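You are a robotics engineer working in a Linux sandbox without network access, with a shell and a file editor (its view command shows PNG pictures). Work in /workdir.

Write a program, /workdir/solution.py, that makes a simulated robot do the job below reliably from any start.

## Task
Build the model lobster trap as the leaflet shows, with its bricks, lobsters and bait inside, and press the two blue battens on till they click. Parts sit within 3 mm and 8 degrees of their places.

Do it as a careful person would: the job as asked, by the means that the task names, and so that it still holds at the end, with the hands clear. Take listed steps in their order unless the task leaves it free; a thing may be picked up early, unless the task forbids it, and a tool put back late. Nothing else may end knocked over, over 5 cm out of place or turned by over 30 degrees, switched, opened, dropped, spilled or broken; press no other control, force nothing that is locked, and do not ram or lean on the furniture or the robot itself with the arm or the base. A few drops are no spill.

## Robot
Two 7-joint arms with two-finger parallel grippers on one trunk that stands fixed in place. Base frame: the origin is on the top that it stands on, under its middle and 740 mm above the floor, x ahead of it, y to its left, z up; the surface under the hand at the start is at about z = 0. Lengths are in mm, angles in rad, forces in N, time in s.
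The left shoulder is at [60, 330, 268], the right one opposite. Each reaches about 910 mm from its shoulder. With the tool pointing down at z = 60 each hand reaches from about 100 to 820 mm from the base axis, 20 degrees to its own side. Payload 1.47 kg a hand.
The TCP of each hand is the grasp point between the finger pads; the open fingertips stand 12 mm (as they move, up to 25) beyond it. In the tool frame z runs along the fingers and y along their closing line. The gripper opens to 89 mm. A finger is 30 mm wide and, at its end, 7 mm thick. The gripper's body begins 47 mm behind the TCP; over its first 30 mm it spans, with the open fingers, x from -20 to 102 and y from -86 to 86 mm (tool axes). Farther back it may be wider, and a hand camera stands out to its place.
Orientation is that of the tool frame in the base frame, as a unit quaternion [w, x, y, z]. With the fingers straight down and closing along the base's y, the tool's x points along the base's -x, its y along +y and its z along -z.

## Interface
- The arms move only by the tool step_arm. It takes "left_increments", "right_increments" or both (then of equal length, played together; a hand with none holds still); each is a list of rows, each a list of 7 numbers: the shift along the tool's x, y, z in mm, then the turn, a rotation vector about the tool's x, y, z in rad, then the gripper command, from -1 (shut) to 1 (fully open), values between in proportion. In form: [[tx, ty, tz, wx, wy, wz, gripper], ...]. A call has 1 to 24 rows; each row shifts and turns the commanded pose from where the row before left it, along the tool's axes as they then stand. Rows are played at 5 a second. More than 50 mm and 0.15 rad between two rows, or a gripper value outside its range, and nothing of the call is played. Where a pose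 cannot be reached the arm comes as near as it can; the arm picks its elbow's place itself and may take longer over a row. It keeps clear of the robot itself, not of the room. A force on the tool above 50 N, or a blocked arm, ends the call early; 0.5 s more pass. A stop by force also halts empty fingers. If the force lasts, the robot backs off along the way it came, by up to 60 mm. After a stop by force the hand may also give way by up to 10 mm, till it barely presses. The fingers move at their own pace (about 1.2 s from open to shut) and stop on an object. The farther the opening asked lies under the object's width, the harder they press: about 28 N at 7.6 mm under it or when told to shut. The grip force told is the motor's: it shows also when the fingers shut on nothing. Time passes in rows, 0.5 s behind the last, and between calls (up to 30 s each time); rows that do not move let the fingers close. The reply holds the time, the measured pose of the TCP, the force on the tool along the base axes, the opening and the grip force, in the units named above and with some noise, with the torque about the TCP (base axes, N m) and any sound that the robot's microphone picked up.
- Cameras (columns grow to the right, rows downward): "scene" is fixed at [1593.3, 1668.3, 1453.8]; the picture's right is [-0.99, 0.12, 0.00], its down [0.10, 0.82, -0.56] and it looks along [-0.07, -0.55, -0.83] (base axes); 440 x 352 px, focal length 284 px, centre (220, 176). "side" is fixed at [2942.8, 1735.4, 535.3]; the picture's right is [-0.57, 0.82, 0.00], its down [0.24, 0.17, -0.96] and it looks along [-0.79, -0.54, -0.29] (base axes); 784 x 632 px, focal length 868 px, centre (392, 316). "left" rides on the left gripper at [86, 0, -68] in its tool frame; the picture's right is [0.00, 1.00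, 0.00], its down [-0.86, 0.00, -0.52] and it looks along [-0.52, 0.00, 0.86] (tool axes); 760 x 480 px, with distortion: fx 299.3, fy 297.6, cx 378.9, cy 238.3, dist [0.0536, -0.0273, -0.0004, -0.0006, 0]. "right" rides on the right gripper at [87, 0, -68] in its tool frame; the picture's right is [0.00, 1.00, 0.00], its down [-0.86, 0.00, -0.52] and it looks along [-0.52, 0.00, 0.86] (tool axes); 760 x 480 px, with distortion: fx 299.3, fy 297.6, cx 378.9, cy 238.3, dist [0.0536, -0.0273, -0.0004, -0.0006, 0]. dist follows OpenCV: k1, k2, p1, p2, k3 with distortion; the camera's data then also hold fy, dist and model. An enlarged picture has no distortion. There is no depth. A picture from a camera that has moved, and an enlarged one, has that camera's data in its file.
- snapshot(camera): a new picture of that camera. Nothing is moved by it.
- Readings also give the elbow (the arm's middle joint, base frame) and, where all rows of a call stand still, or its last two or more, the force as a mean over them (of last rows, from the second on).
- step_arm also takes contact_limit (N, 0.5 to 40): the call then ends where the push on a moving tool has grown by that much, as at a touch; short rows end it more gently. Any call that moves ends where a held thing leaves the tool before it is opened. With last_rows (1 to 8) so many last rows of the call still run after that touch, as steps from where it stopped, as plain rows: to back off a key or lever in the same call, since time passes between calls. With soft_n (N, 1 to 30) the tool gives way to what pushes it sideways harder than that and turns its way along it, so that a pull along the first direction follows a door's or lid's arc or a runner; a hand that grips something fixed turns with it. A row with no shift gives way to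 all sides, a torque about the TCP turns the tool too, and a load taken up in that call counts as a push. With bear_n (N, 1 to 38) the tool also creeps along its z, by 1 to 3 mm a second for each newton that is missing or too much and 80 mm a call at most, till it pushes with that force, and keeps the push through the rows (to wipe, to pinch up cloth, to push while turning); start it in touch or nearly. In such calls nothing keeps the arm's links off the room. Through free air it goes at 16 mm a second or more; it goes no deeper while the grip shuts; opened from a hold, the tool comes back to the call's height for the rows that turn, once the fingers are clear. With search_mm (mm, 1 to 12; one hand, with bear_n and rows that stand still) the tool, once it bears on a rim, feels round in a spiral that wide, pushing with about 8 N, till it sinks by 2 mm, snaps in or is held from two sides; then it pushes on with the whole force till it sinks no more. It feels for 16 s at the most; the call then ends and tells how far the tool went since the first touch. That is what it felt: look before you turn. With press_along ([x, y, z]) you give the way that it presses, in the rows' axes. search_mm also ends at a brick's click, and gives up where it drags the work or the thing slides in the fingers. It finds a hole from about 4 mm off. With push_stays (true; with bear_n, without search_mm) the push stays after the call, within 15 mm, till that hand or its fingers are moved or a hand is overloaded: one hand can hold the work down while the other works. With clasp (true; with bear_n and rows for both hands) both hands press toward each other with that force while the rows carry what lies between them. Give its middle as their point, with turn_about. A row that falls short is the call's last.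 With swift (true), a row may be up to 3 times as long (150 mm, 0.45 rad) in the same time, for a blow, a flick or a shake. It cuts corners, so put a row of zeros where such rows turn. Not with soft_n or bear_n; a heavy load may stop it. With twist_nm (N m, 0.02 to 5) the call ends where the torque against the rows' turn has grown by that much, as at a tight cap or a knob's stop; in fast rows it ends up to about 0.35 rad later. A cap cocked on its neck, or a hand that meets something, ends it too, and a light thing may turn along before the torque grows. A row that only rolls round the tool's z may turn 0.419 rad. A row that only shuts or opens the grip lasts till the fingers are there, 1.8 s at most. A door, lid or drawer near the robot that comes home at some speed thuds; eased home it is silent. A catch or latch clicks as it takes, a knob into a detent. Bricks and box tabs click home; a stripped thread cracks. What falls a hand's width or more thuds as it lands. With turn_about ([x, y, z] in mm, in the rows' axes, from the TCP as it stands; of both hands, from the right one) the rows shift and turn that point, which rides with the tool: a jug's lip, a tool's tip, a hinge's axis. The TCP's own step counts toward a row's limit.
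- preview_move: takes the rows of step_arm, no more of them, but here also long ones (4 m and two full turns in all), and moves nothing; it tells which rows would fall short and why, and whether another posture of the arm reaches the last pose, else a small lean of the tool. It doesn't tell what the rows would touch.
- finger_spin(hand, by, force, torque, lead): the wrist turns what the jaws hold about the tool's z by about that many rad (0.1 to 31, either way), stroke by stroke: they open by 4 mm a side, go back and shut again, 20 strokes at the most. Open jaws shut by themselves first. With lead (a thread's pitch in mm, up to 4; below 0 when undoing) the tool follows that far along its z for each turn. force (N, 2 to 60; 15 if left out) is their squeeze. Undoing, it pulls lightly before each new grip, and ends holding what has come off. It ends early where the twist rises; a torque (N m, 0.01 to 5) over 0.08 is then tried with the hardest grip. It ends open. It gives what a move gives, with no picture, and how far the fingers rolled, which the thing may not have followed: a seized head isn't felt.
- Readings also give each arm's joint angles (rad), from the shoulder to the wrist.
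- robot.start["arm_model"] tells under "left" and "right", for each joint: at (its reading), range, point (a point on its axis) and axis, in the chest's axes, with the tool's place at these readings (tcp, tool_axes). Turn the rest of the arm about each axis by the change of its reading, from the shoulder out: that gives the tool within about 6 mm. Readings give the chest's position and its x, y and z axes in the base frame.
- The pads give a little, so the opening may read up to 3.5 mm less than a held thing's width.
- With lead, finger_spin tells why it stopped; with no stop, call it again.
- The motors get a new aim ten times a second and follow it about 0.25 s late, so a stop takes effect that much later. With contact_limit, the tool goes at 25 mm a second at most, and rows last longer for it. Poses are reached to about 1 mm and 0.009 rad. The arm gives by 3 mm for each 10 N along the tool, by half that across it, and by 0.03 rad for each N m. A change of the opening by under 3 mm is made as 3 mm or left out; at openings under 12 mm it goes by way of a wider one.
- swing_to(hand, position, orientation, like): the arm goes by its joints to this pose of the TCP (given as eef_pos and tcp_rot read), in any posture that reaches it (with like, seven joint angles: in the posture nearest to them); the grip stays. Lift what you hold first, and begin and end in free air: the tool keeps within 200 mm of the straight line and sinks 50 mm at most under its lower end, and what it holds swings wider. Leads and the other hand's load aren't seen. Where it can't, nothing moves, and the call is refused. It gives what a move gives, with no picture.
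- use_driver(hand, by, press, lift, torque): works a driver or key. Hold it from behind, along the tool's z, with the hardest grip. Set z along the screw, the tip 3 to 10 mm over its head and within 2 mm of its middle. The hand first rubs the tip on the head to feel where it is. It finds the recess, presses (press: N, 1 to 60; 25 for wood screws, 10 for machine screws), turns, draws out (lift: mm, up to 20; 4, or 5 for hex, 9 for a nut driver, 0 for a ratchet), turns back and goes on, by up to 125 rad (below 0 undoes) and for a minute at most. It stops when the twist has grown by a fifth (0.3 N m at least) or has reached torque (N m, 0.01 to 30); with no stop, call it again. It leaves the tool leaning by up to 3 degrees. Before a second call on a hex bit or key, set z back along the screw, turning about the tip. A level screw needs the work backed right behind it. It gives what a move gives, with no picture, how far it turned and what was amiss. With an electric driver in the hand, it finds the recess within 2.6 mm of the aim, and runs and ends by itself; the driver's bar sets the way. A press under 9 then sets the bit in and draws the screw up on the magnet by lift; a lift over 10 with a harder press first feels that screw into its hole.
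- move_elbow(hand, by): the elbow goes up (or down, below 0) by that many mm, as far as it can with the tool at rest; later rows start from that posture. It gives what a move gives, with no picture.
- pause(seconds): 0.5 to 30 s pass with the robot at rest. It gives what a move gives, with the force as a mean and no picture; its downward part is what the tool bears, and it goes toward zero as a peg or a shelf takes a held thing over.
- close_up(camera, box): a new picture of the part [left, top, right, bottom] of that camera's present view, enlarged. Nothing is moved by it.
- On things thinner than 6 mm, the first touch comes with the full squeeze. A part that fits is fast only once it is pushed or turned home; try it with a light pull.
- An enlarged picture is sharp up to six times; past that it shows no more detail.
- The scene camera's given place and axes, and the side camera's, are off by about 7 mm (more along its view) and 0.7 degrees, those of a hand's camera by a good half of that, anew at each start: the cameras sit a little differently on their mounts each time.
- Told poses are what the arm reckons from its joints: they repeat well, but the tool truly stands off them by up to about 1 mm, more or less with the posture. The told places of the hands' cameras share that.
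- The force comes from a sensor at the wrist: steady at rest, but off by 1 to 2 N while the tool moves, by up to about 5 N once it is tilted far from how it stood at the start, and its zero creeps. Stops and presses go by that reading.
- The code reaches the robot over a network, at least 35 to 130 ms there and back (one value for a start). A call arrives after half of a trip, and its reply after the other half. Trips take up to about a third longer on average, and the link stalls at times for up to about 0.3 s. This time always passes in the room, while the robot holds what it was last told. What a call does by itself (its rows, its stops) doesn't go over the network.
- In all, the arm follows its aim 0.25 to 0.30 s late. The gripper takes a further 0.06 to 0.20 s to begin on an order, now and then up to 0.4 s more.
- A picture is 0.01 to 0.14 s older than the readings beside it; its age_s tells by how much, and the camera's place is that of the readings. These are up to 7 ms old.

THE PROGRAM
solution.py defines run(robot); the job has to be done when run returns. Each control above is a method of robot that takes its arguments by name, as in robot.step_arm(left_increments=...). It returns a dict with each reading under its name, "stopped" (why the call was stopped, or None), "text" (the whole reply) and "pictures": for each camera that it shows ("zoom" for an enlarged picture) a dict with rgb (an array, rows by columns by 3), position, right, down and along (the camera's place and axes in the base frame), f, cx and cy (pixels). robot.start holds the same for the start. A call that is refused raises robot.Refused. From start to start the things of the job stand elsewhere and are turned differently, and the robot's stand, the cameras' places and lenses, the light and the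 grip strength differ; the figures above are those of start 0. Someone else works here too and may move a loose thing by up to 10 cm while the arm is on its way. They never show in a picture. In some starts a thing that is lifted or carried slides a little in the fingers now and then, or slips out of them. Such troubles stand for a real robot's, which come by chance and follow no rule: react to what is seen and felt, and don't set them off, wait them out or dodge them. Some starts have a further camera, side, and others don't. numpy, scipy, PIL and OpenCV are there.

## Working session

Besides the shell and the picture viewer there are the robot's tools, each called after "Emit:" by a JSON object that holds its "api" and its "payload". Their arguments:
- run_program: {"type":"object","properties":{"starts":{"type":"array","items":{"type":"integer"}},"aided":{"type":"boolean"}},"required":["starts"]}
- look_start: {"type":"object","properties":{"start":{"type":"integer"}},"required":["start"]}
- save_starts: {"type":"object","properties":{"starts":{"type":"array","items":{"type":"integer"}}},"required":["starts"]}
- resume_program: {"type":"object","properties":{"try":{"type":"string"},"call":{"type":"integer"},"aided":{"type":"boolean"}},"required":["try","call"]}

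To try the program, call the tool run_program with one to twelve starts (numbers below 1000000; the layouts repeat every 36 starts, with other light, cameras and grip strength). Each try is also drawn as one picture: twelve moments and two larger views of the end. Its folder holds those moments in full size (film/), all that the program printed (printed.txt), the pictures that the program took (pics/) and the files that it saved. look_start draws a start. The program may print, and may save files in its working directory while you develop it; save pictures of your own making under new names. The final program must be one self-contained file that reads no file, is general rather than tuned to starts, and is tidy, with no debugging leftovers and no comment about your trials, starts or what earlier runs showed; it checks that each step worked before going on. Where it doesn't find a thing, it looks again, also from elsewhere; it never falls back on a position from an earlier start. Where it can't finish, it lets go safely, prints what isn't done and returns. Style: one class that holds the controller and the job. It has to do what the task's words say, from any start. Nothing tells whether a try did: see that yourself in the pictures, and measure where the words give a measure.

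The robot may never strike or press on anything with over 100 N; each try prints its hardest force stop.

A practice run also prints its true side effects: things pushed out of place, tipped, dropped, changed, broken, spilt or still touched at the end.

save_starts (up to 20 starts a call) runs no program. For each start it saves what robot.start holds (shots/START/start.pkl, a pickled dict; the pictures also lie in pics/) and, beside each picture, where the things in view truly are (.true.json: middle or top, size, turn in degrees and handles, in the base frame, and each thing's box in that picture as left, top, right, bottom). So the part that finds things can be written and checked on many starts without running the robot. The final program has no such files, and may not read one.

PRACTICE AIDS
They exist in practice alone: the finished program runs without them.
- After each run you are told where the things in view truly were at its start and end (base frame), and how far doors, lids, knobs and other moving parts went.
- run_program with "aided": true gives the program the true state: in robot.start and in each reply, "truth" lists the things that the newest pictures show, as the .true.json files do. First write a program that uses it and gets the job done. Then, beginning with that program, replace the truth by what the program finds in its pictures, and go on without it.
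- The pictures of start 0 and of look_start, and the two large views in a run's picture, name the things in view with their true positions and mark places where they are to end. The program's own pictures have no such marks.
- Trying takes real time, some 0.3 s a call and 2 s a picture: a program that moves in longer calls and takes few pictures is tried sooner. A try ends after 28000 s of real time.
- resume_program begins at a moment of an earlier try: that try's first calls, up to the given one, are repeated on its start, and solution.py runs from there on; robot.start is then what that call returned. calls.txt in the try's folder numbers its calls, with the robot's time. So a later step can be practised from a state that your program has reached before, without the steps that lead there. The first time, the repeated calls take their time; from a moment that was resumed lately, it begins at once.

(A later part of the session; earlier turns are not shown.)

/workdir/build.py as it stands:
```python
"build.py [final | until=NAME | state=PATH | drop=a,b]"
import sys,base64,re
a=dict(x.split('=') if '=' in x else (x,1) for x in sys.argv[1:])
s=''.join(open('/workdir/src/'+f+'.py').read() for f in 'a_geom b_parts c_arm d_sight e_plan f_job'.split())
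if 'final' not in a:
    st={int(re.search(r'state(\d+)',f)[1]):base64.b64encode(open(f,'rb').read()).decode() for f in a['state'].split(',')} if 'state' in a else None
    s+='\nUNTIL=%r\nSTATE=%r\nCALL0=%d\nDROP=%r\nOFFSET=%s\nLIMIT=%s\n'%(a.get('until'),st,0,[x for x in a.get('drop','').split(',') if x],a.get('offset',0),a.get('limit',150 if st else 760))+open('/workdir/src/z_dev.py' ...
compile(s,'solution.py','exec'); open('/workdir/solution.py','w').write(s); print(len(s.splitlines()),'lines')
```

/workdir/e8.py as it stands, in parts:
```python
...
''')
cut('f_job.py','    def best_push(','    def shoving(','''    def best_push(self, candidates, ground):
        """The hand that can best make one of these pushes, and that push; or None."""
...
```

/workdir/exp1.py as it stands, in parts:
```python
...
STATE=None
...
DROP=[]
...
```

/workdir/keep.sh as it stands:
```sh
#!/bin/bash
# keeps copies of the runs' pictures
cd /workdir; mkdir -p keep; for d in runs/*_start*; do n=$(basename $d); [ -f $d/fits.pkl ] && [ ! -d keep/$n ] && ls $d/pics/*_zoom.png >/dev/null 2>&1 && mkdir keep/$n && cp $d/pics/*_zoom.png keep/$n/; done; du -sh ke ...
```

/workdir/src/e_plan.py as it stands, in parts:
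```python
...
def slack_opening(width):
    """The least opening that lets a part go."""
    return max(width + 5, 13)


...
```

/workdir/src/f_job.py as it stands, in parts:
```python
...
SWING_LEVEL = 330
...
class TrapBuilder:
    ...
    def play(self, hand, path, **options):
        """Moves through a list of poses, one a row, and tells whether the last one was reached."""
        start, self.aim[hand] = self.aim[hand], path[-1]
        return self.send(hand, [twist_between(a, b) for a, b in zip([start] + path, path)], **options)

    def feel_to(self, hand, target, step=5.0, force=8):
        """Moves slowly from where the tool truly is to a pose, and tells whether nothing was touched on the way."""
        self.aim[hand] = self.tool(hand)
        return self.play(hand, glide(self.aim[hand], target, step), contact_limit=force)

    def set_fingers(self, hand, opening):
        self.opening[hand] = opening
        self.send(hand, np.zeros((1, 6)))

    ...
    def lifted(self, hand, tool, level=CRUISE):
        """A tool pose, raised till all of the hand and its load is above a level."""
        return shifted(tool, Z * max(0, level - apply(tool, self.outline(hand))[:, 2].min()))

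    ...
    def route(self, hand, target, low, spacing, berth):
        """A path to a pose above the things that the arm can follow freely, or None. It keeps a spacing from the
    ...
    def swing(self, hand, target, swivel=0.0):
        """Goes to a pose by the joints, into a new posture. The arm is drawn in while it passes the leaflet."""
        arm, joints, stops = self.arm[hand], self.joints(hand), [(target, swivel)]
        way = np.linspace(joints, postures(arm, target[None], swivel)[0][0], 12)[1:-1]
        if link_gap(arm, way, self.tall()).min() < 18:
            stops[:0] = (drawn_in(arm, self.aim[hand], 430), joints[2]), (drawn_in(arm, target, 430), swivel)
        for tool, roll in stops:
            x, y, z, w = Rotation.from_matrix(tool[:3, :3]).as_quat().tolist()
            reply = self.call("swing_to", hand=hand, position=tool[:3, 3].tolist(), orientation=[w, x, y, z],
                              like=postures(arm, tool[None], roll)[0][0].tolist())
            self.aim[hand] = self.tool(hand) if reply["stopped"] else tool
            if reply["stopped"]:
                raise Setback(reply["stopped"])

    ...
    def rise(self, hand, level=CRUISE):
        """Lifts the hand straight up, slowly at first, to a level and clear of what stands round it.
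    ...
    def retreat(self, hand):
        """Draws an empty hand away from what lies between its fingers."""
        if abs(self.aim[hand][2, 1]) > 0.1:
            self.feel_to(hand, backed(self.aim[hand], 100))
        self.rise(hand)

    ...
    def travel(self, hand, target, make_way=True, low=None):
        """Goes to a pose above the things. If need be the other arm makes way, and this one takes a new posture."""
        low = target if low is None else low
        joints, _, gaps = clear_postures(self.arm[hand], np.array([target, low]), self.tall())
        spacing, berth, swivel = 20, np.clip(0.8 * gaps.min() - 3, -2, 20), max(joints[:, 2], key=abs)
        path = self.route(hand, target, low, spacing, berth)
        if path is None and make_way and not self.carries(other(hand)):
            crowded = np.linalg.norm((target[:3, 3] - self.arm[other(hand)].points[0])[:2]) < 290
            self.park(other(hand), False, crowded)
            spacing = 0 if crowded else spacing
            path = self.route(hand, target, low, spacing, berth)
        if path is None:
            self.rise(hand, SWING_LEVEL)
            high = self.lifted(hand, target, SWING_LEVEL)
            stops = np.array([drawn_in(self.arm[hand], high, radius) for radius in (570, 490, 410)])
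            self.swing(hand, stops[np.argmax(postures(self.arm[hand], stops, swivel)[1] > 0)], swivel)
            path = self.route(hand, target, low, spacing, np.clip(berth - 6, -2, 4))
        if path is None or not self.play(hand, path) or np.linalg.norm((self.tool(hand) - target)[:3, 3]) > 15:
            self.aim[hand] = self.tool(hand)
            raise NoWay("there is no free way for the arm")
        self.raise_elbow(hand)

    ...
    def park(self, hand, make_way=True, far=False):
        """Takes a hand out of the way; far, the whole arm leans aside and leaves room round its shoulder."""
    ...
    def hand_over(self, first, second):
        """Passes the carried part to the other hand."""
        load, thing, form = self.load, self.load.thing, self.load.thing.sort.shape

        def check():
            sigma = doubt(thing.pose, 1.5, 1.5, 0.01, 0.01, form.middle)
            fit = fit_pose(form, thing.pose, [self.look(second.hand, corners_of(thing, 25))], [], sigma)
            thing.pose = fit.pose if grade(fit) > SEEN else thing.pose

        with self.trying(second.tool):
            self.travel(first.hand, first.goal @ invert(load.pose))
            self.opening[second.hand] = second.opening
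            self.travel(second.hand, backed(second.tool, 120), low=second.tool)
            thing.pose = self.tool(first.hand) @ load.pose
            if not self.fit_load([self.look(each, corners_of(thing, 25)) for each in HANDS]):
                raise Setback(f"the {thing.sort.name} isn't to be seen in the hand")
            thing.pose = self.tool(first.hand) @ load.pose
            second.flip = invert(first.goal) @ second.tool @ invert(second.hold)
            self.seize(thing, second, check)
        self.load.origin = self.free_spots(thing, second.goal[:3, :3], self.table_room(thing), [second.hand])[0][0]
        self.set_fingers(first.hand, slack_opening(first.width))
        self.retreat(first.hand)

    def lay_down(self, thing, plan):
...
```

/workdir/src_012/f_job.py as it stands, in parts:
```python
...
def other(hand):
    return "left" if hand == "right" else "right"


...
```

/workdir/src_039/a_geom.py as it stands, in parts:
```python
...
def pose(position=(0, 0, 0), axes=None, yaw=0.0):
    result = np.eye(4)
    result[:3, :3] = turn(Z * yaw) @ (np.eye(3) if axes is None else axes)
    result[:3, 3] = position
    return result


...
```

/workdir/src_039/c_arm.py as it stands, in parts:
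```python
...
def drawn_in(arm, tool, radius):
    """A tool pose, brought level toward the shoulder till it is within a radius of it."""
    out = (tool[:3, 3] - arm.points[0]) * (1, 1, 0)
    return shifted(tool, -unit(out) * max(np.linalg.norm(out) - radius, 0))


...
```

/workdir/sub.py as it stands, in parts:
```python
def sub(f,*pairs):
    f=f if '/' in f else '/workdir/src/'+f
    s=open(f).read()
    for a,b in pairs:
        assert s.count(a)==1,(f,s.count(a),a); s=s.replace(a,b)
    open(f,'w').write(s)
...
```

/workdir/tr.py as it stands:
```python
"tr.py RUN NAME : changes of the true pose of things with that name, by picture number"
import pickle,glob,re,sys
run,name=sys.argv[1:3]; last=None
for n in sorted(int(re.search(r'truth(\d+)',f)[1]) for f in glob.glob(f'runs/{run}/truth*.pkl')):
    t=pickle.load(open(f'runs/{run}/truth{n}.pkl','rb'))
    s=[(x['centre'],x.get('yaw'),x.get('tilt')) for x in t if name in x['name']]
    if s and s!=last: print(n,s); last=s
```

```bash
cd /workdir && awk '$1>=424 && $1<=438' runs/043_start320/log.txt | grep -v " #\|STATE" | sed 's/  */ /g; s/^\([0-9]*\) [0-9]* [0-9]* [0-9]*/\1/; s/ e \[[^]]*\]//' | cut -c1-300; echo; awk '$1>=436 && $1<=441' runs/043_start316/log.txt | grep -v " #\|STATE" | sed 's/  */ /g; s/^\([0-9]*\) [0-9]* [0-9]* [0-9]*/\1/; s/ e \[[^]]*\]//' | cut -c1-200; echo;  awk '$1>=235 && $1<=239' runs/043_start315/log.txt | grep -v " #\|STATE" | sed 's/  */ /g; s/^\([0-9]*\) [0-9]* [0-9]* [0-9]*/\1/; s/ e \[[^]]*\]//' | cut -c1-200; for b in 033 034 036 039 043; do echo $b $(cat runs/${b}_*/log.txt | grep -o "leant on something, up to [0-9]* N" | awk '{print $6}' | sort -n | tr '\n' ' '); done
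```

```text
424 > step r 1 [579.1 -22.6 166.7] F [-0.1 0.7 -0.5] g 0.0 q3 0.55 q7 2.37 L28 
424 SETBACK the lath slipped out of the fingers
424 recover
425 > step l 2 [509.8 200.6 257.5] F [ 0.5 -0.7 0.8] g 88.8 q3 0.41 q7 2.05 L93 
426 > step r 2 [579.2 -21.6 166.8] F [ 0.2 0.6 -0.6] g 0.0 q3 0.55 q7 2.37 L28 
426 review [579.1 -22.6 166.7]
426 inspect [579.1 -22.6 20. ] 200 3
427 > step r 9 [ 595.2 -115.8 256.9] F [-0.2 0.9 -1. ] g 88.5 q3 0.53 q7 2.00 L32 
428 > move r 0 14.713385456007586 [ 595.3 -115.8 256.9] F [-0.2 1. -1. ] g 88.5 q3 0.53 q7 2.00 L32 
430 > step r 21 [651.6 36.5 257.2] F [-0.3 0.1 0. ] g 88.8 q3 0.84 q7 0.10 L20 
431 park left False 
432 > step l 14 [380.3 520. 380. ] F [ 0.1 -0.7 0.5] g 88.8 q3 0.04 q7 2.07 L91 
433 > step r 10 [650.6 36. 322.9] F [-0.3 0.3 -0.7] g 88.5 q3 0.76 q7 -0.02 L4 right hand out of reach, approached as far as the arm can: row 8 (row 8: the arm is stretched; short by 8.0 mm and 0.0 rad) | the right upper arm leant on something, up to 25 N
433 swing right [500.14 32.19 344.37] 0.0
434 > swin r 0 [ 425.7 -103.5 322.6] F [-0.1 0.2 -0.5] g 88.5 q3 0.73 q7 -0.42 L49 the right upper arm leant on something, up to 24 N
435 > swin r 0 [392.2 -56.4 343.8] F [ 0.4 0.6 -0.3] g 88.5 q3 -0.01 q7 -1.86 L70 
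436 > swin r 0 [500.4 32.4 345. ] F [ 0.2 0.4 -0.5] g 88.8 q3 0.02 q7 -1.81 L44 
437 > step r 8 [506.8 37.7 256.9] F [ 0.1 0.6 -0.3] g 88.5 q3 0.04 q7 -1.84 L44 
438 audit 
438 search lath
438 fetch lath [ 0. -54. 102.]
438 plan left 0.67 18 28 [575.52 -22.61 106.53] z [-0.01 0. -1. ] to [593.82 55. 106. ] z [ 0. -0. -1.] True
438 pick True
438 park right False 

437 > step r 18 [ 272.8 -511. 213.6] F [ 0.5 -0.4 0.2] g 88.8 q3 0.20 q7 -0.17 L44 
438 > move r 0 13.636529840033177 [ 272.8 -511. 213.6] F [ 0.5 -0.5 0.3] g 88.8 q3 0.20 q7 -0.17 L44 
440 > step r 18 [ 163.7 -510.8 213.8] F [ 0.8 -0.5 0. ] g 88.8 q3 0.48 q7 1.13 L24 the right upper arm leant on something, up to 5 N
441 > move r 0 46.443664617750755 [ 163.8 -511.2 213.9] F [ 0.6 -0.6 0. ] g 88.8 q3 0.15 q7 1.46 L38 

235 > step r 12 8 [529.8 42.2 35.8] F [1.2 1. 0.6] g 24.5 q3 -0.04 q7 1.07 L4 
236 > step r 1 [529.9 42.1 35.8] F [1. 1. 0.8] g 18.0 q3 -0.04 q7 1.07 L4 
237 > step r 12 [529.3 41.8 170.4] F [1.2 0.7 0.6] g 18.0 q3 -0.05 q7 1.22 L19 
237 set_down [ 462.5 -547.67 47.06]
238 > step r 24 [ 450.8 -554.9 165.4] F [0.2 0.4 0. ] g 18.0 q3 -0.43 q7 -2.37 L25 the right upper arm leant on something, up to 9 N
239 > move r 0 14.543916440655721 [ 450.8 -554.9 165.5] F [ 0.2 0.4 -0.2] g 18.0 q3 -0.43 q7 -2.37 L25 
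033 8 11 17 21
034
036 4 5 5 6
039 4 7 12 25
043 5 9 24 25
```

```bash
cd /workdir && cat > e1.py <<'E'
from sub import *
sub('f_job.py',
('''            crowded = np.linalg.norm((target[:3, 3] - self.arm[other(hand)].points[0])[:2]) < 290
            self.park(other(hand), False, crowded)
''','''            shoulder = self.arm[other(hand)].points[0]
            crowded = min(np.linalg.norm((end[:3, 3] - shoulder)[:2]) for end in (self.aim[hand], target)) < 290
            with suppress(NoWay):
                self.park(other(hand), False, crowded)
'''),
('''        if path is None:
            self.rise(hand, SWING_LEVEL)
            high''','''        if path is None:
            high'''),
('''        if far:
            self.rise(hand, SWING_LEVEL)
            self.swing''','''        if far:
            self.swing'''),
('''        """Goes to a pose by the joints, into a new posture. The arm is drawn in while it passes the leaflet."""
        arm, joints, stops = self.arm[hand], self.joints(hand), [(target, swivel)]
''','''        """Goes high up and then to a pose by the joints, into a new posture. The arm is drawn in where it would be
        stretched, and while it passes the leaflet."""
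        high = drawn_in(self.arm[hand], self.lifted(hand, self.aim[hand], SWING_LEVEL), 570)
        if path := self.route(hand, high, high, 0, 0):
            self.play(hand, path)
        self.rise(hand, SWING_LEVEL)
        arm, joints, stops = self.arm[hand], self.joints(hand), [(target, swivel)]
'''),
('''        self.set_fingers(first.hand, slack_opening(first.width))
        self.retreat(first.hand)
''','''        self.set_fingers(first.hand, slack_opening(first.width))
        self.feel_to(first.hand, self.aim[first.hand] @ pose(-Z * 100))
'''))
E
python e1.py;  awk 'length>120' src/[a-f]_*.py; grep -n "def relief" -A22 src/a_geom.py; awk '$1>=441 && $1<=464' runs/043_start315/log.txt | grep "#" | cut -c1-170
```

```text
178:def relief(bodies, middle, half, step, growth):
179-    """The height of the table and of bodies (shape, pose) round a point; the bodies are widened by growth."""
180-    corner, count = np.asarray(middle[:2], float) - half, int(2 * half / step) + 1
181-    heights = np.zeros((count, count))
182-    for form, where in bodies:
183-        for part in form.solids:
184-            corners = apply(where, part.corners)
185-            low = np.clip(np.ceil((corners[:, :2].min(0) - growth - corner) / step), 0, count).astype(int)
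186-            high = np.clip(np.floor((corners[:, :2].max(0) + growth - corner) / step) + 1, 0, count).astype(int)
187-            if (high > low).all():
188-                normals = part.planes[:, :3] @ where[:3, :3].T
189-                level = normals @ where[:3, 3] - part.planes[:, 3] + growth * np.hypot(normals[:, 0], normals[:, 1])
190-                x, y = (corner[k] + step * np.arange(low[k], high[k]) for k in (0, 1))
191-                rise = np.where(np.abs(normals[:, 2]) < 1e-5, 1e-5, normals[:, 2])
192-                z = (level - x[:, None, None] * normals[:, 0] - y[:, None] * normals[:, 1]) / rise
193-                top = np.minimum(z[..., rise > 0].min(2), corners[:, 2].max())
194-                patch = heights[low[0]:high[0], low[1]:high[1]]
195-                patch[:] = np.maximum(patch, np.where(top >= z[..., rise < 0].max(2), top, 0))
196-    return Record(corner=corner, step=step, heights=heights)
197-
198-
199-def headroom(ground, points):
200-    """The least height of each set of points above a height map."""
441 1064 160 1632    #189 trap [133, 134, 135] sh 0.84 ti 0.95 n 1315 d [-0.11  0.56  0.53] deg [0.03 0.03 0.07]
441 1064 160 1632    #190 end frame [133, 134, 135] sh 0.82 ti 0.99 n 1799 d [-0.25 -0.01  0.09] deg [0.03 0.05 0.02]
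441 1064 160 1632    #191 net frame [133, 134, 135] sh 0.79 ti 0.97 n 819 d [-0.21  0.18 -0.04] deg [ 0.09  0.05 -0.16]
441 1064 161 1634    locate #192 end frame [133, 134, 135] 0.22/0.92[ 464. -115.   61.] 0.22/0.78[ 440. -120.   61.]
448 1084 169 1675    #193 end frame [136, 137, 138] sh 0.80 ti 0.99 n 1487 d [-0.21 -0.02  0.04] deg [-0.06  0.04  0.02]
448 1084 169 1675    #194 net frame [136, 137, 138] sh 0.76 ti 0.96 n 1005 d [-0.01  0.18 -0.04] deg [ 0.19  0.   -0.06]
448 1084 170 1678    locate #195 end frame [136, 137, 138] 0.34/0.87[423.  27.  61.] 0.30/0.85[423.  29.  61.]
448 1084 177 1692    fallen #196 end frame [136, 137, 138] 0.81/0.92[316.  75.  55.]
450 1105 186 1723    #197 end frame [139] sh 0.86 ti 0.98 n 720 d [ 0.21  0.32 -0.19] deg [-0.08  0.04  0.09]
452 1108 186 1727    #198 end frame [140] sh 0.84 ti 0.96 n 605 d [-0.21  0.    0.11] deg [ 0.05 -0.07 -0.07]
461 1126 186 1762    #199 end frame [141, 142] sh 0.85 ti 0.97 n 861 d [-0.13 -0.1  -2.21] deg [ 0.21 -0.48  0.43]
461 1126 186 1762    #200 end frame [141, 142] sh 0.85 ti 0.97 n 861 d [-0.15 -0.13 -2.22] deg [ 0.16 -0.45  0.43]
463 1131 186 1770    #201 end frame [143] sh 0.90 ti 0.99 n 298 d [-0.34  0.08  0.15] deg [ 0.1  -0.08  0.  ]
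```

```bash
cd /workdir && cat > e1.py <<'E'
from sub import *
sub('f_job.py',
('''        if abs(self.aim[hand][2, 1]) > 0.1:
''','''        passing = self.load and np.linalg.norm((self.aim[hand] - self.aim[other(hand)])[:3, 3]) < 150
        if passing or abs(self.aim[hand][2, 1]) > 0.1:
'''))
E
python e1.py; python build.py drop=5 limit=1000
```

```text
2750 lines
```

Emit:
{"api": "run_program", "payload": {"starts": [322,323,324,325,326,327,328,329,330,331,332,333], "aided": true}}

```text
start 322: the program ran to its end; ended at 1128 s after 478 calls; force stops 0; side effects: lt end1 on the floor; picture: runs/044_start322/film.png
truly, at the start (base frame, mm): trap floor middle [573.0, 71.0, 23.0], turned -178.0 degrees; side panel middle [430.0, -207.0, 52.0], turned 89.0 degrees; side panel middle [380.0, -206.0, 52.0], turned 89.0 degrees; top lath middle [626.0, -212.0, 30.0], turned 89.0 degrees; top lath middle [580.0, -210.0, 30.0], turned 89.0 degrees; top lath middle [534.0, -209.0, 30.0], turned 89.0 degrees; top lath middle [488.0, -208.0, 30.0], turned 89.0 degrees; end frame middle [427.0, 267.0, 61.0], turned 87.0 degrees; end frame middle [432.0, 357.0, 61.0], turned 87.0 degrees; net frame middle [429.0, 312.0, 53.0], turned 87.0 degrees; ballast brick middle [624.0, 193.0, 12.0], turned 174.0 degrees; toy lobster middle [628.0, 281.0, 21.0], turned 87.0 degrees; ballast brick middle [556.0, 350.0, 27.0], turned 87.0 degrees; toy lobster middle [634.0, 391.0, 21.0], turned 87.0 degrees; bait bead middle [565.0, 420.0, 32.0], turned 87.0 degrees; model buoy middle [568.0, 470.0, 53.0], turned 87.0 degrees
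truly, at the end (base frame, mm): trap floor middle [574.0, 71.0, 23.0], turned -178.0 degrees; side panel middle [577.0, -9.0, 55.0], turned 2.0 degrees; side panel middle [572.0, 151.0, 55.0], turned 2.0 degrees; top lath middle [626.0, -212.0, 30.0], turned 89.0 degrees; top lath middle [580.0, -210.0, 30.0], turned 89.0 degrees; top lath middle [534.0, -209.0, 30.0], turned 89.0 degrees; top lath middle [488.0, -208.0, 30.0], turned 89.0 degrees; end frame middle [427.0, 267.0, 61.0], turned 87.0 degrees; end frame middle [1074.0, 592.0, -732.0], turned 36.0 degrees; net frame middle [429.0, 312.0, 53.0], turned 87.0 degrees; ballast brick middle [634.0, 20.0, 15.0], turned 2.0 degrees; toy lobster middle [520.0, 33.0, 19.0], turned -178.0 degrees; ballast brick middle [630.0, 126.0, 15.0], turned -178.0 degrees; toy lobster middle [517.0, 105.0, 19.0], turned -178.0 degrees; bait bead middle [633.0, 73.0, 20.0], turned 9.0 degrees; model buoy middle [568.0, 470.0, 53.0], turned 87.0 degrees
Stopped because one end frame isn't to be found. Not fitted: end frame, end frame, net frame, lath, lath, lath, lath, buoy, batten, batten.

start 323: the program ran to its end; ended at 1727 s after 732 calls; force stops 0; side effects: lt buoy on the floor; picture: runs/044_start323/film.png
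truly, at the start (base frame, mm): trap floor middle [490.0, -85.0, 23.0], turned 90.0 degrees; side panel middle [431.0, -381.0, 52.0], turned 92.0 degrees; side panel middle [381.0, -382.0, 52.0], turned 92.0 degrees; top lath middle [627.0, -374.0, 30.0], turned 92.0 degrees; top lath middle [581.0, -375.0, 30.0], turned 92.0 degrees; top lath middle [535.0, -377.0, 30.0], turned 92.0 degrees; top lath middle [489.0, -379.0, 30.0], turned 92.0 degrees; end frame middle [435.0, 115.0, 61.0], turned 90.0 degrees; end frame middle [435.0, 205.0, 61.0], turned 90.0 degrees; net frame middle [435.0, 160.0, 53.0], turned 90.0 degrees; ballast brick middle [569.0, 116.0, 27.0], turned -144.0 degrees; toy lobster middle [635.0, 140.0, 21.0], turned 90.0 degrees; ballast brick middle [560.0, 224.0, 27.0], turned 10.0 degrees; toy lobster middle [635.0, 250.0, 21.0], turned 90.0 degrees; bait bead middle [573.0, 183.0, 32.0], turned -91.0 degrees; model buoy middle [575.0, 429.0, 15.0], turned -2.0 degrees
truly, at the end (base frame, mm): trap floor middle [491.0, -85.0, 23.0], turned 90.0 degrees; side panel middle [570.0, -85.0, 55.0], turned -90.0 degrees; side panel middle [411.0, -85.0, 55.0], turned 90.0 degrees; top lath middle [509.0, -85.0, 107.0], turned 90.0 degrees; top lath middle [545.0, -85.0, 107.0], turned 90.0 degrees; top lath middle [473.0, -85.0, 107.0], turned 90.0 degrees; top lath middle [437.0, -85.0, 107.0], turned 90.0 degrees; end frame middle [491.0, -200.0, 64.0], turned 90.0 degrees; end frame middle [491.0, 30.0, 64.0], turned -90.0 degrees; net frame middle [491.0, -85.0, 56.0], turned 90.0 degrees; ballast brick middle [438.0, -143.0, 15.0], turned -90.0 degrees; toy lobster middle [526.0, -28.0, 19.0], turned 90.0 degrees; ballast brick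 middle [544.0, -142.0, 15.0], turned -90.0 degrees; toy lobster middle [455.0, -29.0, 19.0], turned 90.0 degrees; bait bead middle [491.0, -143.0, 20.0], turned 63.0 degrees; model buoy middle [1079.0, -822.0, -725.0], turned 135.0 degrees
Stopped because one buoy isn't to be found. Not fitted: buoy, batten, batten.

start 324: the program ran to its end; ended at 1525 s after 701 calls; force stops 0; side effects: none; picture: runs/044_start324/film.png
truly, at the start (base frame, mm): trap floor middle [495.0, 69.0, 23.0], turned 166.0 degrees; side panel middle [433.0, -234.0, 52.0], turned 90.0 degrees; side panel middle [383.0, -234.0, 52.0], turned 90.0 degrees; top lath middle [629.0, -233.0, 30.0], turned 90.0 degrees; top lath middle [583.0, -234.0, 30.0], turned 90.0 degrees; top lath middle [537.0, -234.0, 30.0], turned 90.0 degrees; top lath middle [491.0, -234.0, 30.0], turned 90.0 degrees; end frame middle [435.0, 265.0, 61.0], turned 90.0 degrees; end frame middle [435.0, 355.0, 61.0], turned 90.0 degrees; net frame middle [435.0, 310.0, 53.0], turned 90.0 degrees; ballast brick middle [560.0, 270.0, 27.0], turned 90.0 degrees; toy lobster middle [635.0, 290.0, 21.0], turned 90.0 degrees; ballast brick middle [560.0, 355.0, 27.0], turned 90.0 degrees; toy lobster middle [635.0, 400.0, 21.0], turned 90.0 degrees; bait bead middle [565.0, 425.0, 32.0], turned 90.0 degrees; model buoy middle [584.0, 575.0, 15.0], turned 179.0 degrees
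truly, at the end (base frame, mm): trap floor middle [495.0, 69.0, 23.0], turned 166.0 degrees; side panel middle [515.0, 147.0, 55.0], turned -14.0 degrees; side panel middle [476.0, -9.0, 55.0], turned -14.0 degrees; top lath middle [491.0, 51.0, 107.0], turned 166.0 degrees; top lath middle [508.0, 122.0, 107.0], turned 166.0 degrees; top lath middle [482.0, 17.0, 107.0], turned 166.0 degrees; top lath middle [499.0, 87.0, 107.0], turned 166.0 degrees; end frame middle [607.0, 41.0, 64.0], turned -14.0 degrees; end frame middle [384.0, 97.0, 64.0], turned -14.0 degrees; net frame middle [495.0, 69.0, 56.0], turned 166.0 degrees; ballast brick middle [564.0, 107.0, 15.0], turned -14.0 degrees; toy lobster middle [450.0, 118.0, 19.0], turned 166.0 degrees; ballast brick middle [538.0, 3.0, 15.0], turned 166.0 degrees; toy lobster middle [432.0, 48.0, 19.0], turned 164.0 degrees; bait bead middle [551.0, 56.0, 20.0], turned 12.0 degrees; model buoy middle [495.0, 69.0, 138.0], turned 37.0 degrees

start 325: the program ran to its end; ended at 1321 s after 629 calls; force stops 0; side effects: none; picture: runs/044_start325/film.png
truly, at the start (base frame, mm): trap floor middle [495.0, 60.0, 23.0], turned 79.0 degrees; side panel middle [436.0, -247.0, 52.0], turned 88.0 degrees; side panel middle [386.0, -245.0, 52.0], turned 88.0 degrees; top lath middle [632.0, -255.0, 30.0], turned 88.0 degrees; top lath middle [586.0, -253.0, 30.0], turned 88.0 degrees; top lath middle [540.0, -251.0, 30.0], turned 88.0 degrees; top lath middle [494.0, -249.0, 30.0], turned 88.0 degrees; end frame middle [404.0, 261.0, 61.0], turned 91.0 degrees; end frame middle [403.0, 351.0, 61.0], turned 91.0 degrees; net frame middle [403.0, 306.0, 53.0], turned 91.0 degrees; ballast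 brick middle [690.0, 332.0, 9.0], turned 86.0 degrees; toy lobster middle [604.0, 288.0, 21.0], turned 91.0 degrees; ballast brick middle [514.0, 315.0, 27.0], turned -28.0 degrees; toy lobster middle [602.0, 398.0, 21.0], turned 91.0 degrees; bait bead middle [508.0, 397.0, 32.0], turned -115.0 degrees; model buoy middle [532.0, 472.0, 53.0], turned 91.0 degrees
truly, at the end (base frame, mm): trap floor middle [495.0, 59.0, 23.0], turned 79.0 degrees; side panel middle [574.0, 44.0, 55.0], turned 79.0 degrees; side panel middle [417.0, 74.0, 55.0], turned -101.0 degrees; top lath middle [443.0, 70.0, 107.0], turned -101.0 degrees; top lath middle [477.0, 63.0, 107.0], turned 79.0 degrees; top lath middle [514.0, 55.0, 107.0], turned 79.0 degrees; top lath middle [549.0, 49.0, 107.0], turned -101.0 degrees; end frame middle [474.0, -54.0, 64.0], turned 79.0 degrees; end frame middle [517.0, 172.0, 64.0], turned 79.0 degrees; net frame middle [496.0, 59.0, 56.0], turned 79.0 degrees; ballast brick middle [432.0, 13.0, 15.0], turned -101.0 degrees; toy lobster middle [470.0, 121.0, 19.0], turned 80.0 degrees; ballast brick middle [536.0, -7.0, 15.0], turned -101.0 degrees; toy lobster middle [542.0, 108.0, 19.0], turned 80.0 degrees; bait bead middle [484.0, 2.0, 20.0], turned -59.0 degrees; model buoy middle [496.0, 59.0, 138.0], turned 165.0 degrees

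start 326: the program ran to its end; ended at 664 s after 262 calls; force stops 0; side effects: lt lobster1 on the floor; picture: runs/044_start326/film.png
truly, at the start (base frame, mm): trap floor middle [477.0, -39.0, 23.0], turned 91.0 degrees; side panel middle [434.0, -352.0, 52.0], turned 90.0 degrees; side panel middle [384.0, -352.0, 52.0], turned 90.0 degrees; top lath middle [630.0, -353.0, 30.0], turned 90.0 degrees; top lath middle [584.0, -353.0, 30.0], turned 90.0 degrees; top lath middle [538.0, -352.0, 30.0], turned 90.0 degrees; top lath middle [492.0, -352.0, 30.0], turned 90.0 degrees; end frame middle [431.0, 168.0, 61.0], turned 87.0 degrees; end frame middle [436.0, 258.0, 61.0], turned 87.0 degrees; net frame middle [433.0, 213.0, 53.0], turned 87.0 degrees; ballast brick middle [708.0, 317.0, 9.0], turned 94.0 degrees; toy lobster middle [632.0, 182.0, 21.0], turned 87.0 degrees; ballast brick middle [543.0, 170.0, 27.0], turned 157.0 degrees; toy lobster middle [638.0, 292.0, 21.0], turned 87.0 degrees; bait bead middle [557.0, 331.0, 32.0], turned -96.0 degrees; model buoy middle [573.0, 370.0, 53.0], turned 87.0 degrees
truly, at the end (base frame, mm): trap floor middle [477.0, -39.0, 23.0], turned 91.0 degrees; side panel middle [434.0, -352.0, 52.0], turned 90.0 degrees; side panel middle [384.0, -352.0, 52.0], turned 90.0 degrees; top lath middle [630.0, -353.0, 30.0], turned 90.0 degrees; top lath middle [584.0, -353.0, 30.0], turned 90.0 degrees; top lath middle [538.0, -352.0, 30.0], turned 90.0 degrees; top lath middle [492.0, -352.0, 30.0], turned 90.0 degrees; end frame middle [430.0, 168.0, 61.0], turned 87.0 degrees; end frame middle [436.0, 258.0, 61.0], turned 87.0 degrees; net frame middle [433.0, 213.0, 53.0], turned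 87.0 degrees; ballast brick middle [708.0, 317.0, 9.0], turned 94.0 degrees; toy lobster middle [632.0, 182.0, 21.0], turned 87.0 degrees; ballast brick middle [543.0, 170.0, 27.0], turned 157.0 degrees; toy lobster middle [771.0, -193.0, -728.0], turned -97.0 degrees; bait bead middle [479.0, -97.0, 20.0], turned -47.0 degrees; model buoy middle [573.0, 370.0, 53.0], turned 87.0 degrees
Stopped because one lobster isn't to be found. Not fitted: lobster, lobster, brick, brick, side panel, side panel, end frame, end frame, net frame, lath, lath, lath, lath, buoy, batten, batten.

start 327: the program ran to its end; ended at 1403 s after 661 calls; force stops 0; side effects: none; picture: runs/044_start327/film.png
truly, at the start (base frame, mm): trap floor middle [441.0, -24.0, 23.0], turned 143.0 degrees; side panel middle [620.0, -270.0, 52.0], turned 132.0 degrees; side panel middle [583.0, -304.0, 52.0], turned 132.0 degrees; top lath middle [765.0, -139.0, 30.0], turned 132.0 degrees; top lath middle [731.0, -170.0, 30.0], turned 132.0 degrees; top lath middle [697.0, -201.0, 30.0], turned 132.0 degrees; top lath middle [663.0, -232.0, 30.0], turned 132.0 degrees; end frame middle [262.0, 71.0, 61.0], turned 135.0 degrees; end frame middle [198.0, 134.0, 61.0], turned 135.0 degrees; net frame middle [230.0, 102.0, 53.0], turned 135.0 degrees; ballast brick middle [413.0, 315.0, 12.0], turned -46.0 degrees; toy lobster middle [385.0, 230.0, 21.0], turned 135.0 degrees; ballast brick middle [286.0, 223.0, 27.0], turned 135.0 degrees; toy lobster middle [307.0, 308.0, 21.0], turned 135.0 degrees; bait bead middle [240.0, 276.0, 32.0], turned 135.0 degrees; model buoy middle [205.0, 311.0, 53.0], turned 135.0 degrees
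truly, at the end (base frame, mm): trap floor middle [442.0, -24.0, 23.0], turned 143.0 degrees; side panel middle [394.0, -88.0, 55.0], turned -37.0 degrees; side panel middle [491.0, 40.0, 55.0], turned 143.0 degrees; top lath middle [410.0, -67.0, 107.0], turned 143.0 degrees; top lath middle [432.0, -38.0, 107.0], turned 143.0 degrees; top lath middle [454.0, -10.0, 107.0], turned 142.0 degrees; top lath middle [475.0, 19.0, 107.0], turned -37.0 degrees; end frame middle [534.0, -93.0, 64.0], turned 143.0 degrees; end frame middle [351.0, 46.0, 64.0], turned 143.0 degrees; net frame middle [442.0, -24.0, 56.0], turned 143.0 degrees; ballast brick middle [456.0, -101.0, 15.0], turned -37.0 degrees; toy lobster middle [419.0, 38.0, 19.0], turned 143.0 degrees; ballast brick middle [520.0, -17.0, 15.0], turned 143.0 degrees; toy lobster middle [376.0, -19.0, 19.0], turned 143.0 degrees; model buoy middle [442.0, -23.0, 138.0], turned -35.0 degrees; blue batten middle [313.0, 68.0, 76.0], turned 28.0 degrees
Stopped because the fingers can't get at the batten or its seat. Not fitted: batten, batten.

start 328: the program ran to its end; ended at 1658 s after 717 calls; force stops 0; side effects: none; picture: runs/044_start328/film.png
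truly, at the start (base frame, mm): trap floor middle [511.0, 76.0, 23.0], turned 95.0 degrees; side panel middle [448.0, -253.0, 52.0], turned 90.0 degrees; side panel middle [398.0, -253.0, 52.0], turned 90.0 degrees; top lath middle [644.0, -253.0, 30.0], turned 90.0 degrees; top lath middle [598.0, -253.0, 30.0], turned 90.0 degrees; top lath middle [552.0, -253.0, 30.0], turned 90.0 degrees; top lath middle [506.0, -253.0, 30.0], turned 90.0 degrees; end frame middle [435.0, 265.0, 61.0], turned 90.0 degrees; end frame middle [435.0, 355.0, 61.0], turned 90.0 degrees; net frame middle [435.0, 310.0, 53.0], turned 90.0 degrees; ballast brick middle [560.0, 270.0, 27.0], turned 90.0 degrees; toy lobster middle [635.0, 290.0, 21.0], turned 90.0 degrees; ballast brick middle [560.0, 355.0, 27.0], turned 90.0 degrees; toy lobster middle [635.0, 400.0, 21.0], turned 90.0 degrees; bait bead middle [561.0, 414.0, 32.0], turned -80.0 degrees; model buoy middle [619.0, 574.0, 15.0], turned -1.0 degrees
truly, at the end (base frame, mm): trap floor middle [515.0, 76.0, 23.0], turned 94.0 degrees; side panel middle [435.0, 70.0, 55.0], turned 94.0 degrees; side panel middle [595.0, 81.0, 55.0], turned 94.0 degrees; top lath middle [498.0, 74.0, 107.0], turned 94.0 degrees; top lath middle [461.0, 72.0, 107.0], turned 94.0 degrees; top lath middle [533.0, 77.0, 107.0], turned 94.0 degrees; top lath middle [570.0, 79.0, 107.0], turned -86.0 degrees; end frame middle [523.0, -39.0, 64.0], turned -86.0 degrees; end frame middle [508.0, 190.0, 64.0], turned 94.0 degrees; net frame middle [515.0, 76.0, 56.0], turned 94.0 degrees; ballast brick middle [572.0, 22.0, 15.0], turned 94.0 degrees; toy lobster middle [547.0, 134.0, 19.0], turned 94.0 degrees; ballast brick middle [466.0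, 15.0, 15.0], turned 94.0 degrees; toy lobster middle [475.0, 129.0, 19.0], turned 94.0 degrees; bait bead middle [519.0, 18.0, 20.0], turned 117.0 degrees; model buoy middle [515.0, 76.0, 138.0], turned -24.0 degrees

start 329: the program ran to its end; ended at 1340 s after 635 calls; force stops 0; side effects: none; picture: runs/044_start329/film.png
truly, at the start (base frame, mm): trap floor middle [525.0, 27.0, 23.0], turned 87.0 degrees; side panel middle [436.0, -267.0, 52.0], turned 88.0 degrees; side panel middle [386.0, -266.0, 52.0], turned 88.0 degrees; top lath middle [632.0, -273.0, 30.0], turned 88.0 degrees; top lath middle [586.0, -272.0, 30.0], turned 88.0 degrees; top lath middle [540.0, -270.0, 30.0], turned 88.0 degrees; top lath middle [494.0, -269.0, 30.0], turned 88.0 degrees; end frame middle [435.0, 215.0, 61.0], turned 90.0 degrees; end frame middle [435.0, 305.0, 61.0], turned 90.0 degrees; net frame middle [435.0, 260.0, 53.0], turned 90.0 degrees; ballast brick middle [560.0, 220.0, 27.0], turned 90.0 degrees; toy lobster middle [635.0, 240.0, 21.0], turned 90.0 degrees; ballast brick middle [582.0, 309.0, 27.0], turned -96.0 degrees; toy lobster middle [635.0, 350.0, 21.0], turned 90.0 degrees; bait bead middle [552.0, 407.0, 32.0], turned -155.0 degrees; model buoy middle [599.0, 507.0, 15.0], turned -28.0 degrees
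truly, at the end (base frame, mm): trap floor middle [526.0, 27.0, 23.0], turned 87.0 degrees; side panel middle [606.0, 22.0, 55.0], turned -93.0 degrees; side panel middle [446.0, 31.0, 55.0], turned 87.0 degrees; top lath middle [472.0, 30.0, 107.0], turned 87.0 degrees; top lath middle [579.0, 24.0, 107.0], turned -94.0 degrees; top lath middle [544.0, 26.0, 107.0], turned -93.0 degrees; top lath middle [507.0, 28.0, 107.0], turned -93.0 degrees; end frame middle [519.0, -88.0, 64.0], turned 87.0 degrees; end frame middle [532.0, 142.0, 64.0], turned 87.0 degrees; net frame middle [526.0, 27.0, 56.0], turned 87.0 degrees; ballast brick middle [469.0, -27.0, 15.0], turned 86.0 degrees; toy lobster middle [493.0, 85.0, 19.0], turned 87.0 degrees; ballast brick middle [574.0, -35.0, 15.0], turned 87.0 degrees; toy lobster middle [565.0, 81.0, 19.0], turned 88.0 degrees; bait bead middle [523.0, -31.0, 20.0], turned 177.0 degrees; model buoy middle [526.0, 27.0, 138.0], turned 83.0 degrees

start 330: the program ran to its end; ended at 1736 s after 805 calls; force stops 0; side effects: none; picture: runs/044_start330/film.png
truly, at the start (base frame, mm): trap floor middle [563.0, 51.0, 23.0], turned 5.0 degrees; side panel middle [450.0, -249.0, 52.0], turned 88.0 degrees; side panel middle [400.0, -247.0, 52.0], turned 88.0 degrees; top lath middle [646.0, -255.0, 30.0], turned 88.0 degrees; top lath middle [600.0, -254.0, 30.0], turned 88.0 degrees; top lath middle [554.0, -252.0, 30.0], turned 88.0 degrees; top lath middle [508.0, -251.0, 30.0], turned 88.0 degrees; end frame middle [435.0, 265.0, 61.0], turned 90.0 degrees; end frame middle [435.0, 355.0, 61.0], turned 90.0 degrees; net frame middle [435.0, 310.0, 53.0], turned 90.0 degrees; ballast brick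 middle [560.0, 270.0, 27.0], turned 90.0 degrees; toy lobster middle [635.0, 290.0, 21.0], turned 90.0 degrees; ballast brick middle [566.0, 328.0, 27.0], turned -169.0 degrees; toy lobster middle [635.0, 400.0, 21.0], turned 90.0 degrees; bait bead middle [539.0, 455.0, 32.0], turned -131.0 degrees; model buoy middle [569.0, 577.0, 15.0], turned -1.0 degrees
truly, at the end (base frame, mm): trap floor middle [563.0, 50.0, 23.0], turned 5.0 degrees; side panel middle [571.0, -29.0, 55.0], turned 5.0 degrees; side panel middle [556.0, 130.0, 55.0], turned 6.0 degrees; top lath middle [565.0, 32.0, 107.0], turned -174.0 degrees; top lath middle [561.0, 68.0, 107.0], turned -174.0 degrees; top lath middle [568.0, -3.0, 107.0], turned -174.0 degrees; top lath middle [558.0, 104.0, 107.0], turned -174.0 degrees; end frame middle [449.0, 39.0, 64.0], turned -175.0 degrees; end frame middle [678.0, 61.0, 64.0], turned -175.0 degrees; net frame middle [564.0, 51.0, 56.0], turned -175.0 degrees; ballast brick middle [502.0, 98.0, 15.0], turned 6.0 degrees; toy lobster middle [623.0, 20.0, 19.0], turned 6.0 degrees; ballast brick middle [512.0, -8.0, 15.0], turned 5.0 degrees; toy lobster middle [616.0, 91.0, 19.0], turned 5.0 degrees; bait bead middle [507.0, 45.0, 20.0], turned -18.0 degrees; model buoy middle [564.0, 51.0, 138.0], turned -76.0 degrees

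start 331: the program ran to its end; ended at 1599 s after 695 calls; force stops 0; side effects: none; picture: runs/044_start331/film.png
truly, at the start (base frame, mm): trap floor middle [474.0, 54.0, 23.0], turned 100.0 degrees; side panel middle [432.0, -248.0, 52.0], turned 91.0 degrees; side panel middle [382.0, -249.0, 52.0], turned 91.0 degrees; top lath middle [628.0, -243.0, 30.0], turned 91.0 degrees; top lath middle [582.0, -244.0, 30.0], turned 91.0 degrees; top lath middle [536.0, -246.0, 30.0], turned 91.0 degrees; top lath middle [490.0, -247.0, 30.0], turned 91.0 degrees; end frame middle [423.0, 270.0, 61.0], turned 87.0 degrees; end frame middle [427.0, 359.0, 61.0], turned 87.0 degrees; net frame middle [425.0, 314.0, 53.0], turned 87.0 degrees; ballast brick middle [708.0, 259.0, 12.0], turned -93.0 degrees; toy lobster middle [624.0, 284.0, 21.0], turned 87.0 degrees; ballast brick middle [533.0, 313.0, 27.0], turned -68.0 degrees; toy lobster middle [630.0, 394.0, 21.0], turned 87.0 degrees; bait bead middle [561.0, 422.0, 32.0], turned 87.0 degrees; model buoy middle [564.0, 472.0, 53.0], turned 87.0 degrees
truly, at the end (base frame, mm): trap floor middle [474.0, 54.0, 23.0], turned 100.0 degrees; side panel middle [553.0, 68.0, 55.0], turned -80.0 degrees; side panel middle [396.0, 41.0, 55.0], turned 100.0 degrees; top lath middle [422.0, 45.0, 107.0], turned 100.0 degrees; top lath middle [457.0, 51.0, 107.0], turned 100.0 degrees; top lath middle [528.0, 64.0, 107.0], turned 100.0 degrees; top lath middle [493.0, 57.0, 107.0], turned 100.0 degrees; end frame middle [494.0, -59.0, 64.0], turned -80.0 degrees; end frame middle [455.0, 168.0, 64.0], turned 100.0 degrees; net frame middle [475.0, 54.0, 56.0], turned -80.0 degrees;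 ballast brick middle [433.0, -11.0, 15.0], turned -80.0 degrees; toy lobster middle [500.0, 115.0, 19.0], turned 100.0 degrees; ballast brick middle [537.0, 6.0, 15.0], turned -80.0 degrees; toy lobster middle [430.0, 103.0, 19.0], turned 100.0 degrees; bait bead middle [484.0, -2.0, 20.0], turned 77.0 degrees; model buoy middle [475.0, 54.0, 138.0], turned -43.0 degrees

start 332: the program ran to its end; ended at 2108 s after 932 calls; force stops 0; side effects: none; picture: runs/044_start332/film.png
truly, at the start (base frame, mm): trap floor middle [503.0, -123.0, 23.0], turned 157.0 degrees; side panel middle [431.0, -425.0, 52.0], turned 88.0 degrees; side panel middle [382.0, -424.0, 52.0], turned 88.0 degrees; top lath middle [627.0, -430.0, 30.0], turned 88.0 degrees; top lath middle [581.0, -429.0, 30.0], turned 88.0 degrees; top lath middle [535.0, -428.0, 30.0], turned 88.0 degrees; top lath middle [489.0, -427.0, 30.0], turned 88.0 degrees; end frame middle [435.0, 65.0, 61.0], turned 90.0 degrees; end frame middle [435.0, 155.0, 61.0], turned 90.0 degrees; net frame middle [435.0, 110.0, 53.0], turned 90.0 degrees; ballast brick middle [560.0, 70.0, 27.0], turned 90.0 degrees; toy lobster middle [635.0, 90.0, 21.0], turned 90.0 degrees; ballast brick middle [546.0, 141.0, 27.0], turned -75.0 degrees; toy lobster middle [635.0, 200.0, 21.0], turned 90.0 degrees; bait bead middle [565.0, 225.0, 32.0], turned 90.0 degrees; model buoy middle [565.0, 275.0, 53.0], turned 90.0 degrees
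truly, at the end (base frame, mm): trap floor middle [503.0, -123.0, 23.0], turned 157.0 degrees; side panel middle [534.0, -49.0, 55.0], turned -23.0 degrees; side panel middle [472.0, -197.0, 55.0], turned 157.0 degrees; top lath middle [511.0, -106.0, 107.0], turned 157.0 degrees; top lath middle [525.0, -73.0, 107.0], turned -23.0 degrees; top lath middle [497.0, -139.0, 107.0], turned 157.0 degrees; top lath middle [483.0, -173.0, 107.0], turned 157.0 degrees; end frame middle [609.0, -168.0, 64.0], turned -23.0 degrees; end frame middle [398.0, -78.0, 64.0], turned -23.0 degrees; net frame middle [503.0, -124.0, 56.0], turned -23.0 degrees; ballast brick middle [577.0, -97.0, 15.0], turned 157.0 degrees; toy lobster middle [465.0, -68.0, 19.0], turned 160.0 degrees; ballast brick middle [535.0, -194.0, 15.0], turned 157.0 degrees; toy lobster middle [437.0, -134.0, 19.0], turned 156.0 degrees; bait bead middle [555.0, -146.0, 20.0], turned 71.0 degrees; model buoy middle [503.0, -123.0, 138.0], turned -143.0 degrees

start 333: the program ran to its end; ended at 1503 s after 700 calls; force stops 0; side effects: none; picture: runs/044_start333/film.png
truly, at the start (base frame, mm): trap floor middle [505.0, 66.0, 23.0], turned 89.0 degrees; side panel middle [428.0, -235.0, 52.0], turned 90.0 degrees; side panel middle [378.0, -235.0, 52.0], turned 90.0 degrees; top lath middle [624.0, -235.0, 30.0], turned 90.0 degrees; top lath middle [578.0, -235.0, 30.0], turned 90.0 degrees; top lath middle [532.0, -235.0, 30.0], turned 90.0 degrees; top lath middle [486.0, -235.0, 30.0], turned 90.0 degrees; end frame middle [430.0, 269.0, 61.0], turned 95.0 degrees; end frame middle [422.0, 359.0, 61.0], turned 95.0 degrees; net frame middle [426.0, 314.0, 53.0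], turned 95.0 degrees; ballast brick middle [512.0, 214.0, 9.0], turned 178.0 degrees; toy lobster middle [627.0, 313.0, 21.0], turned 95.0 degrees; ballast brick middle [546.0, 370.0, 27.0], turned 95.0 degrees; toy lobster middle [617.0, 422.0, 21.0], turned 95.0 degrees; bait bead middle [530.0, 434.0, 32.0], turned 41.0 degrees; model buoy middle [540.0, 490.0, 53.0], turned 95.0 degrees
truly, at the end (base frame, mm): trap floor middle [505.0, 66.0, 23.0], turned 89.0 degrees; side panel middle [585.0, 65.0, 55.0], turned 89.0 degrees; side panel middle [425.0, 67.0, 55.0], turned -91.0 degrees; top lath middle [487.0, 66.0, 107.0], turned 89.0 degrees; top lath middle [452.0, 67.0, 107.0], turned 89.0 degrees; top lath middle [524.0, 66.0, 107.0], turned 89.0 degrees; top lath middle [560.0, 65.0, 107.0], turned -91.0 degrees; end frame middle [506.0, 181.0, 64.0], turned 89.0 degrees; end frame middle [504.0, -49.0, 64.0], turned -91.0 degrees; net frame middle [505.0, 66.0, 56.0], turned -91.0 degrees; ballast brick middle [451.0, 9.0, 15.0], turned -91.0 degrees; toy lobster middle [541.0, 123.0, 19.0], turned 89.0 degrees; ballast brick middle [558.0, 9.0, 15.0], turned 89.0 degrees; toy lobster middle [470.0, 123.0, 19.0], turned 90.0 degrees; bait bead middle [504.0, 8.0, 20.0], turned 90.0 degrees; model buoy middle [505.0, 66.0, 138.0], turned -46.0 degrees
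```

```bash
cd /workdir && ./keep.sh >/dev/null 2>&1; cat > bs.sh <<'E'
for r in runs/$1_*; do echo -n "${r#*start}:" $(grep -c "DONE" $r/log.txt) d$(grep -c "FORCED DROP" $r/log.txt) s$(grep -c "slipped" $r/log.txt) l$(grep -o "leant on something, up to [0-9]*" $r/log.txt | awk '{printf "%s,",$6}') "| "; done; echo
E
cat > mv.sh <<'E'
awk -v a=$2 -v b=$3 '$1>=a && $1<=b' runs/$1/log.txt | grep -v " #\|> move\|STATE\|inspect" | sed 's/  */ /g; s/^\([0-9]*\) [0-9]* [0-9]* [0-9]*/\1/; s/ e \[[^]]*\]//; s/ q3 .* L[-0-9]*//' | cut -c1-${4:-150}
E
bash bs.sh 044; for x in "322 end frame" "323 buoy" "326 toy lobster"; do set -- $x; r=044_start$1; shift; echo == $r; python tr.py $r "$*" | tail -4 | cut -c1-150; n=$(grep "FORCED DROP" runs/$r/log.txt | tail -1 | cut -d' ' -f1); bash mv.sh $r $((n+1)) $((n+3)) | grep ">"; done
```

```text
322: 7 d3 s3 l | 323: 14 d4 s4 l | 324: 17 d5 s5 l | 325: 17 d5 s5 l4,7,6, | 326: 1 d1 s1 l | 327: 15 d5 s5 l | 328: 17 d5 s5 l | 329: 17 d5 s5 l | 330: 17 d5 s6 l14,15, | 331: 17 d5 s5 l | 332: 17 d5 s5 l | 333: 17 d5 s5 l | 
== 044_start322
0 [([427.0, 267.0, 61.0], 87.0, 0), ([432.0, 357.0, 61.0], 87.0, 0)]
100 [([427.0, 267.0, 61.0], 87.0, 0), ([1074.0, 592.0, -732.0], 36.0, 90)]
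317 > step l 9 [583.1 193.1 236.1] F [-0.2 -0.5 -0.2] g 15.9 
318 > step l 1 [582.1 193.9 235.9] F [-0.5 -0.6 0. ] g 23.5 heard: thud
319 > step l 1 [582.1 193.9 235.9] F [-0.4 -0.5 0.2] g 0.0 heard: thud
== 044_start323
0 [([575.0, 429.0, 15.0], -2.0, 90)]
176 [([1079.0, -822.0, -725.0], 135.0, 90)]
525 > step l 10 [545.9 255.6 175.7] F [ 0.6 -0.7 0.3] g 29.6 
526 > step l 1 [545.9 256.3 175.6] F [ 0.4 -0.5 0.5] g 37.6 heard: thud
527 > step l 1 [545.9 256.3 175.6] F [ 0.4 -0.5 0.4] g 0.0 heard: thud, thud, thud
== 044_start326
0 [([632.0, 182.0, 21.0], 87.0, 0), ([638.0, 292.0, 21.0], 87.0, 0)]
28 [([632.0, 182.0, 21.0], 87.0, 0), ([771.0, -193.0, -728.0], -97.0, 180)]
89 > step l 6 [574.6 147.3 174.5] F [-0.6 0.2 -0.4] g 18.8 
90 > step l 1 [575.3 146.9 174.2] F [-0.4 0.1 -0.2] g 28.7 heard: thud
91 > step l 1 [575.3 146.9 174.1] F [-0.5 0.1 -0.1] g 0.0 heard: thud, thud
```

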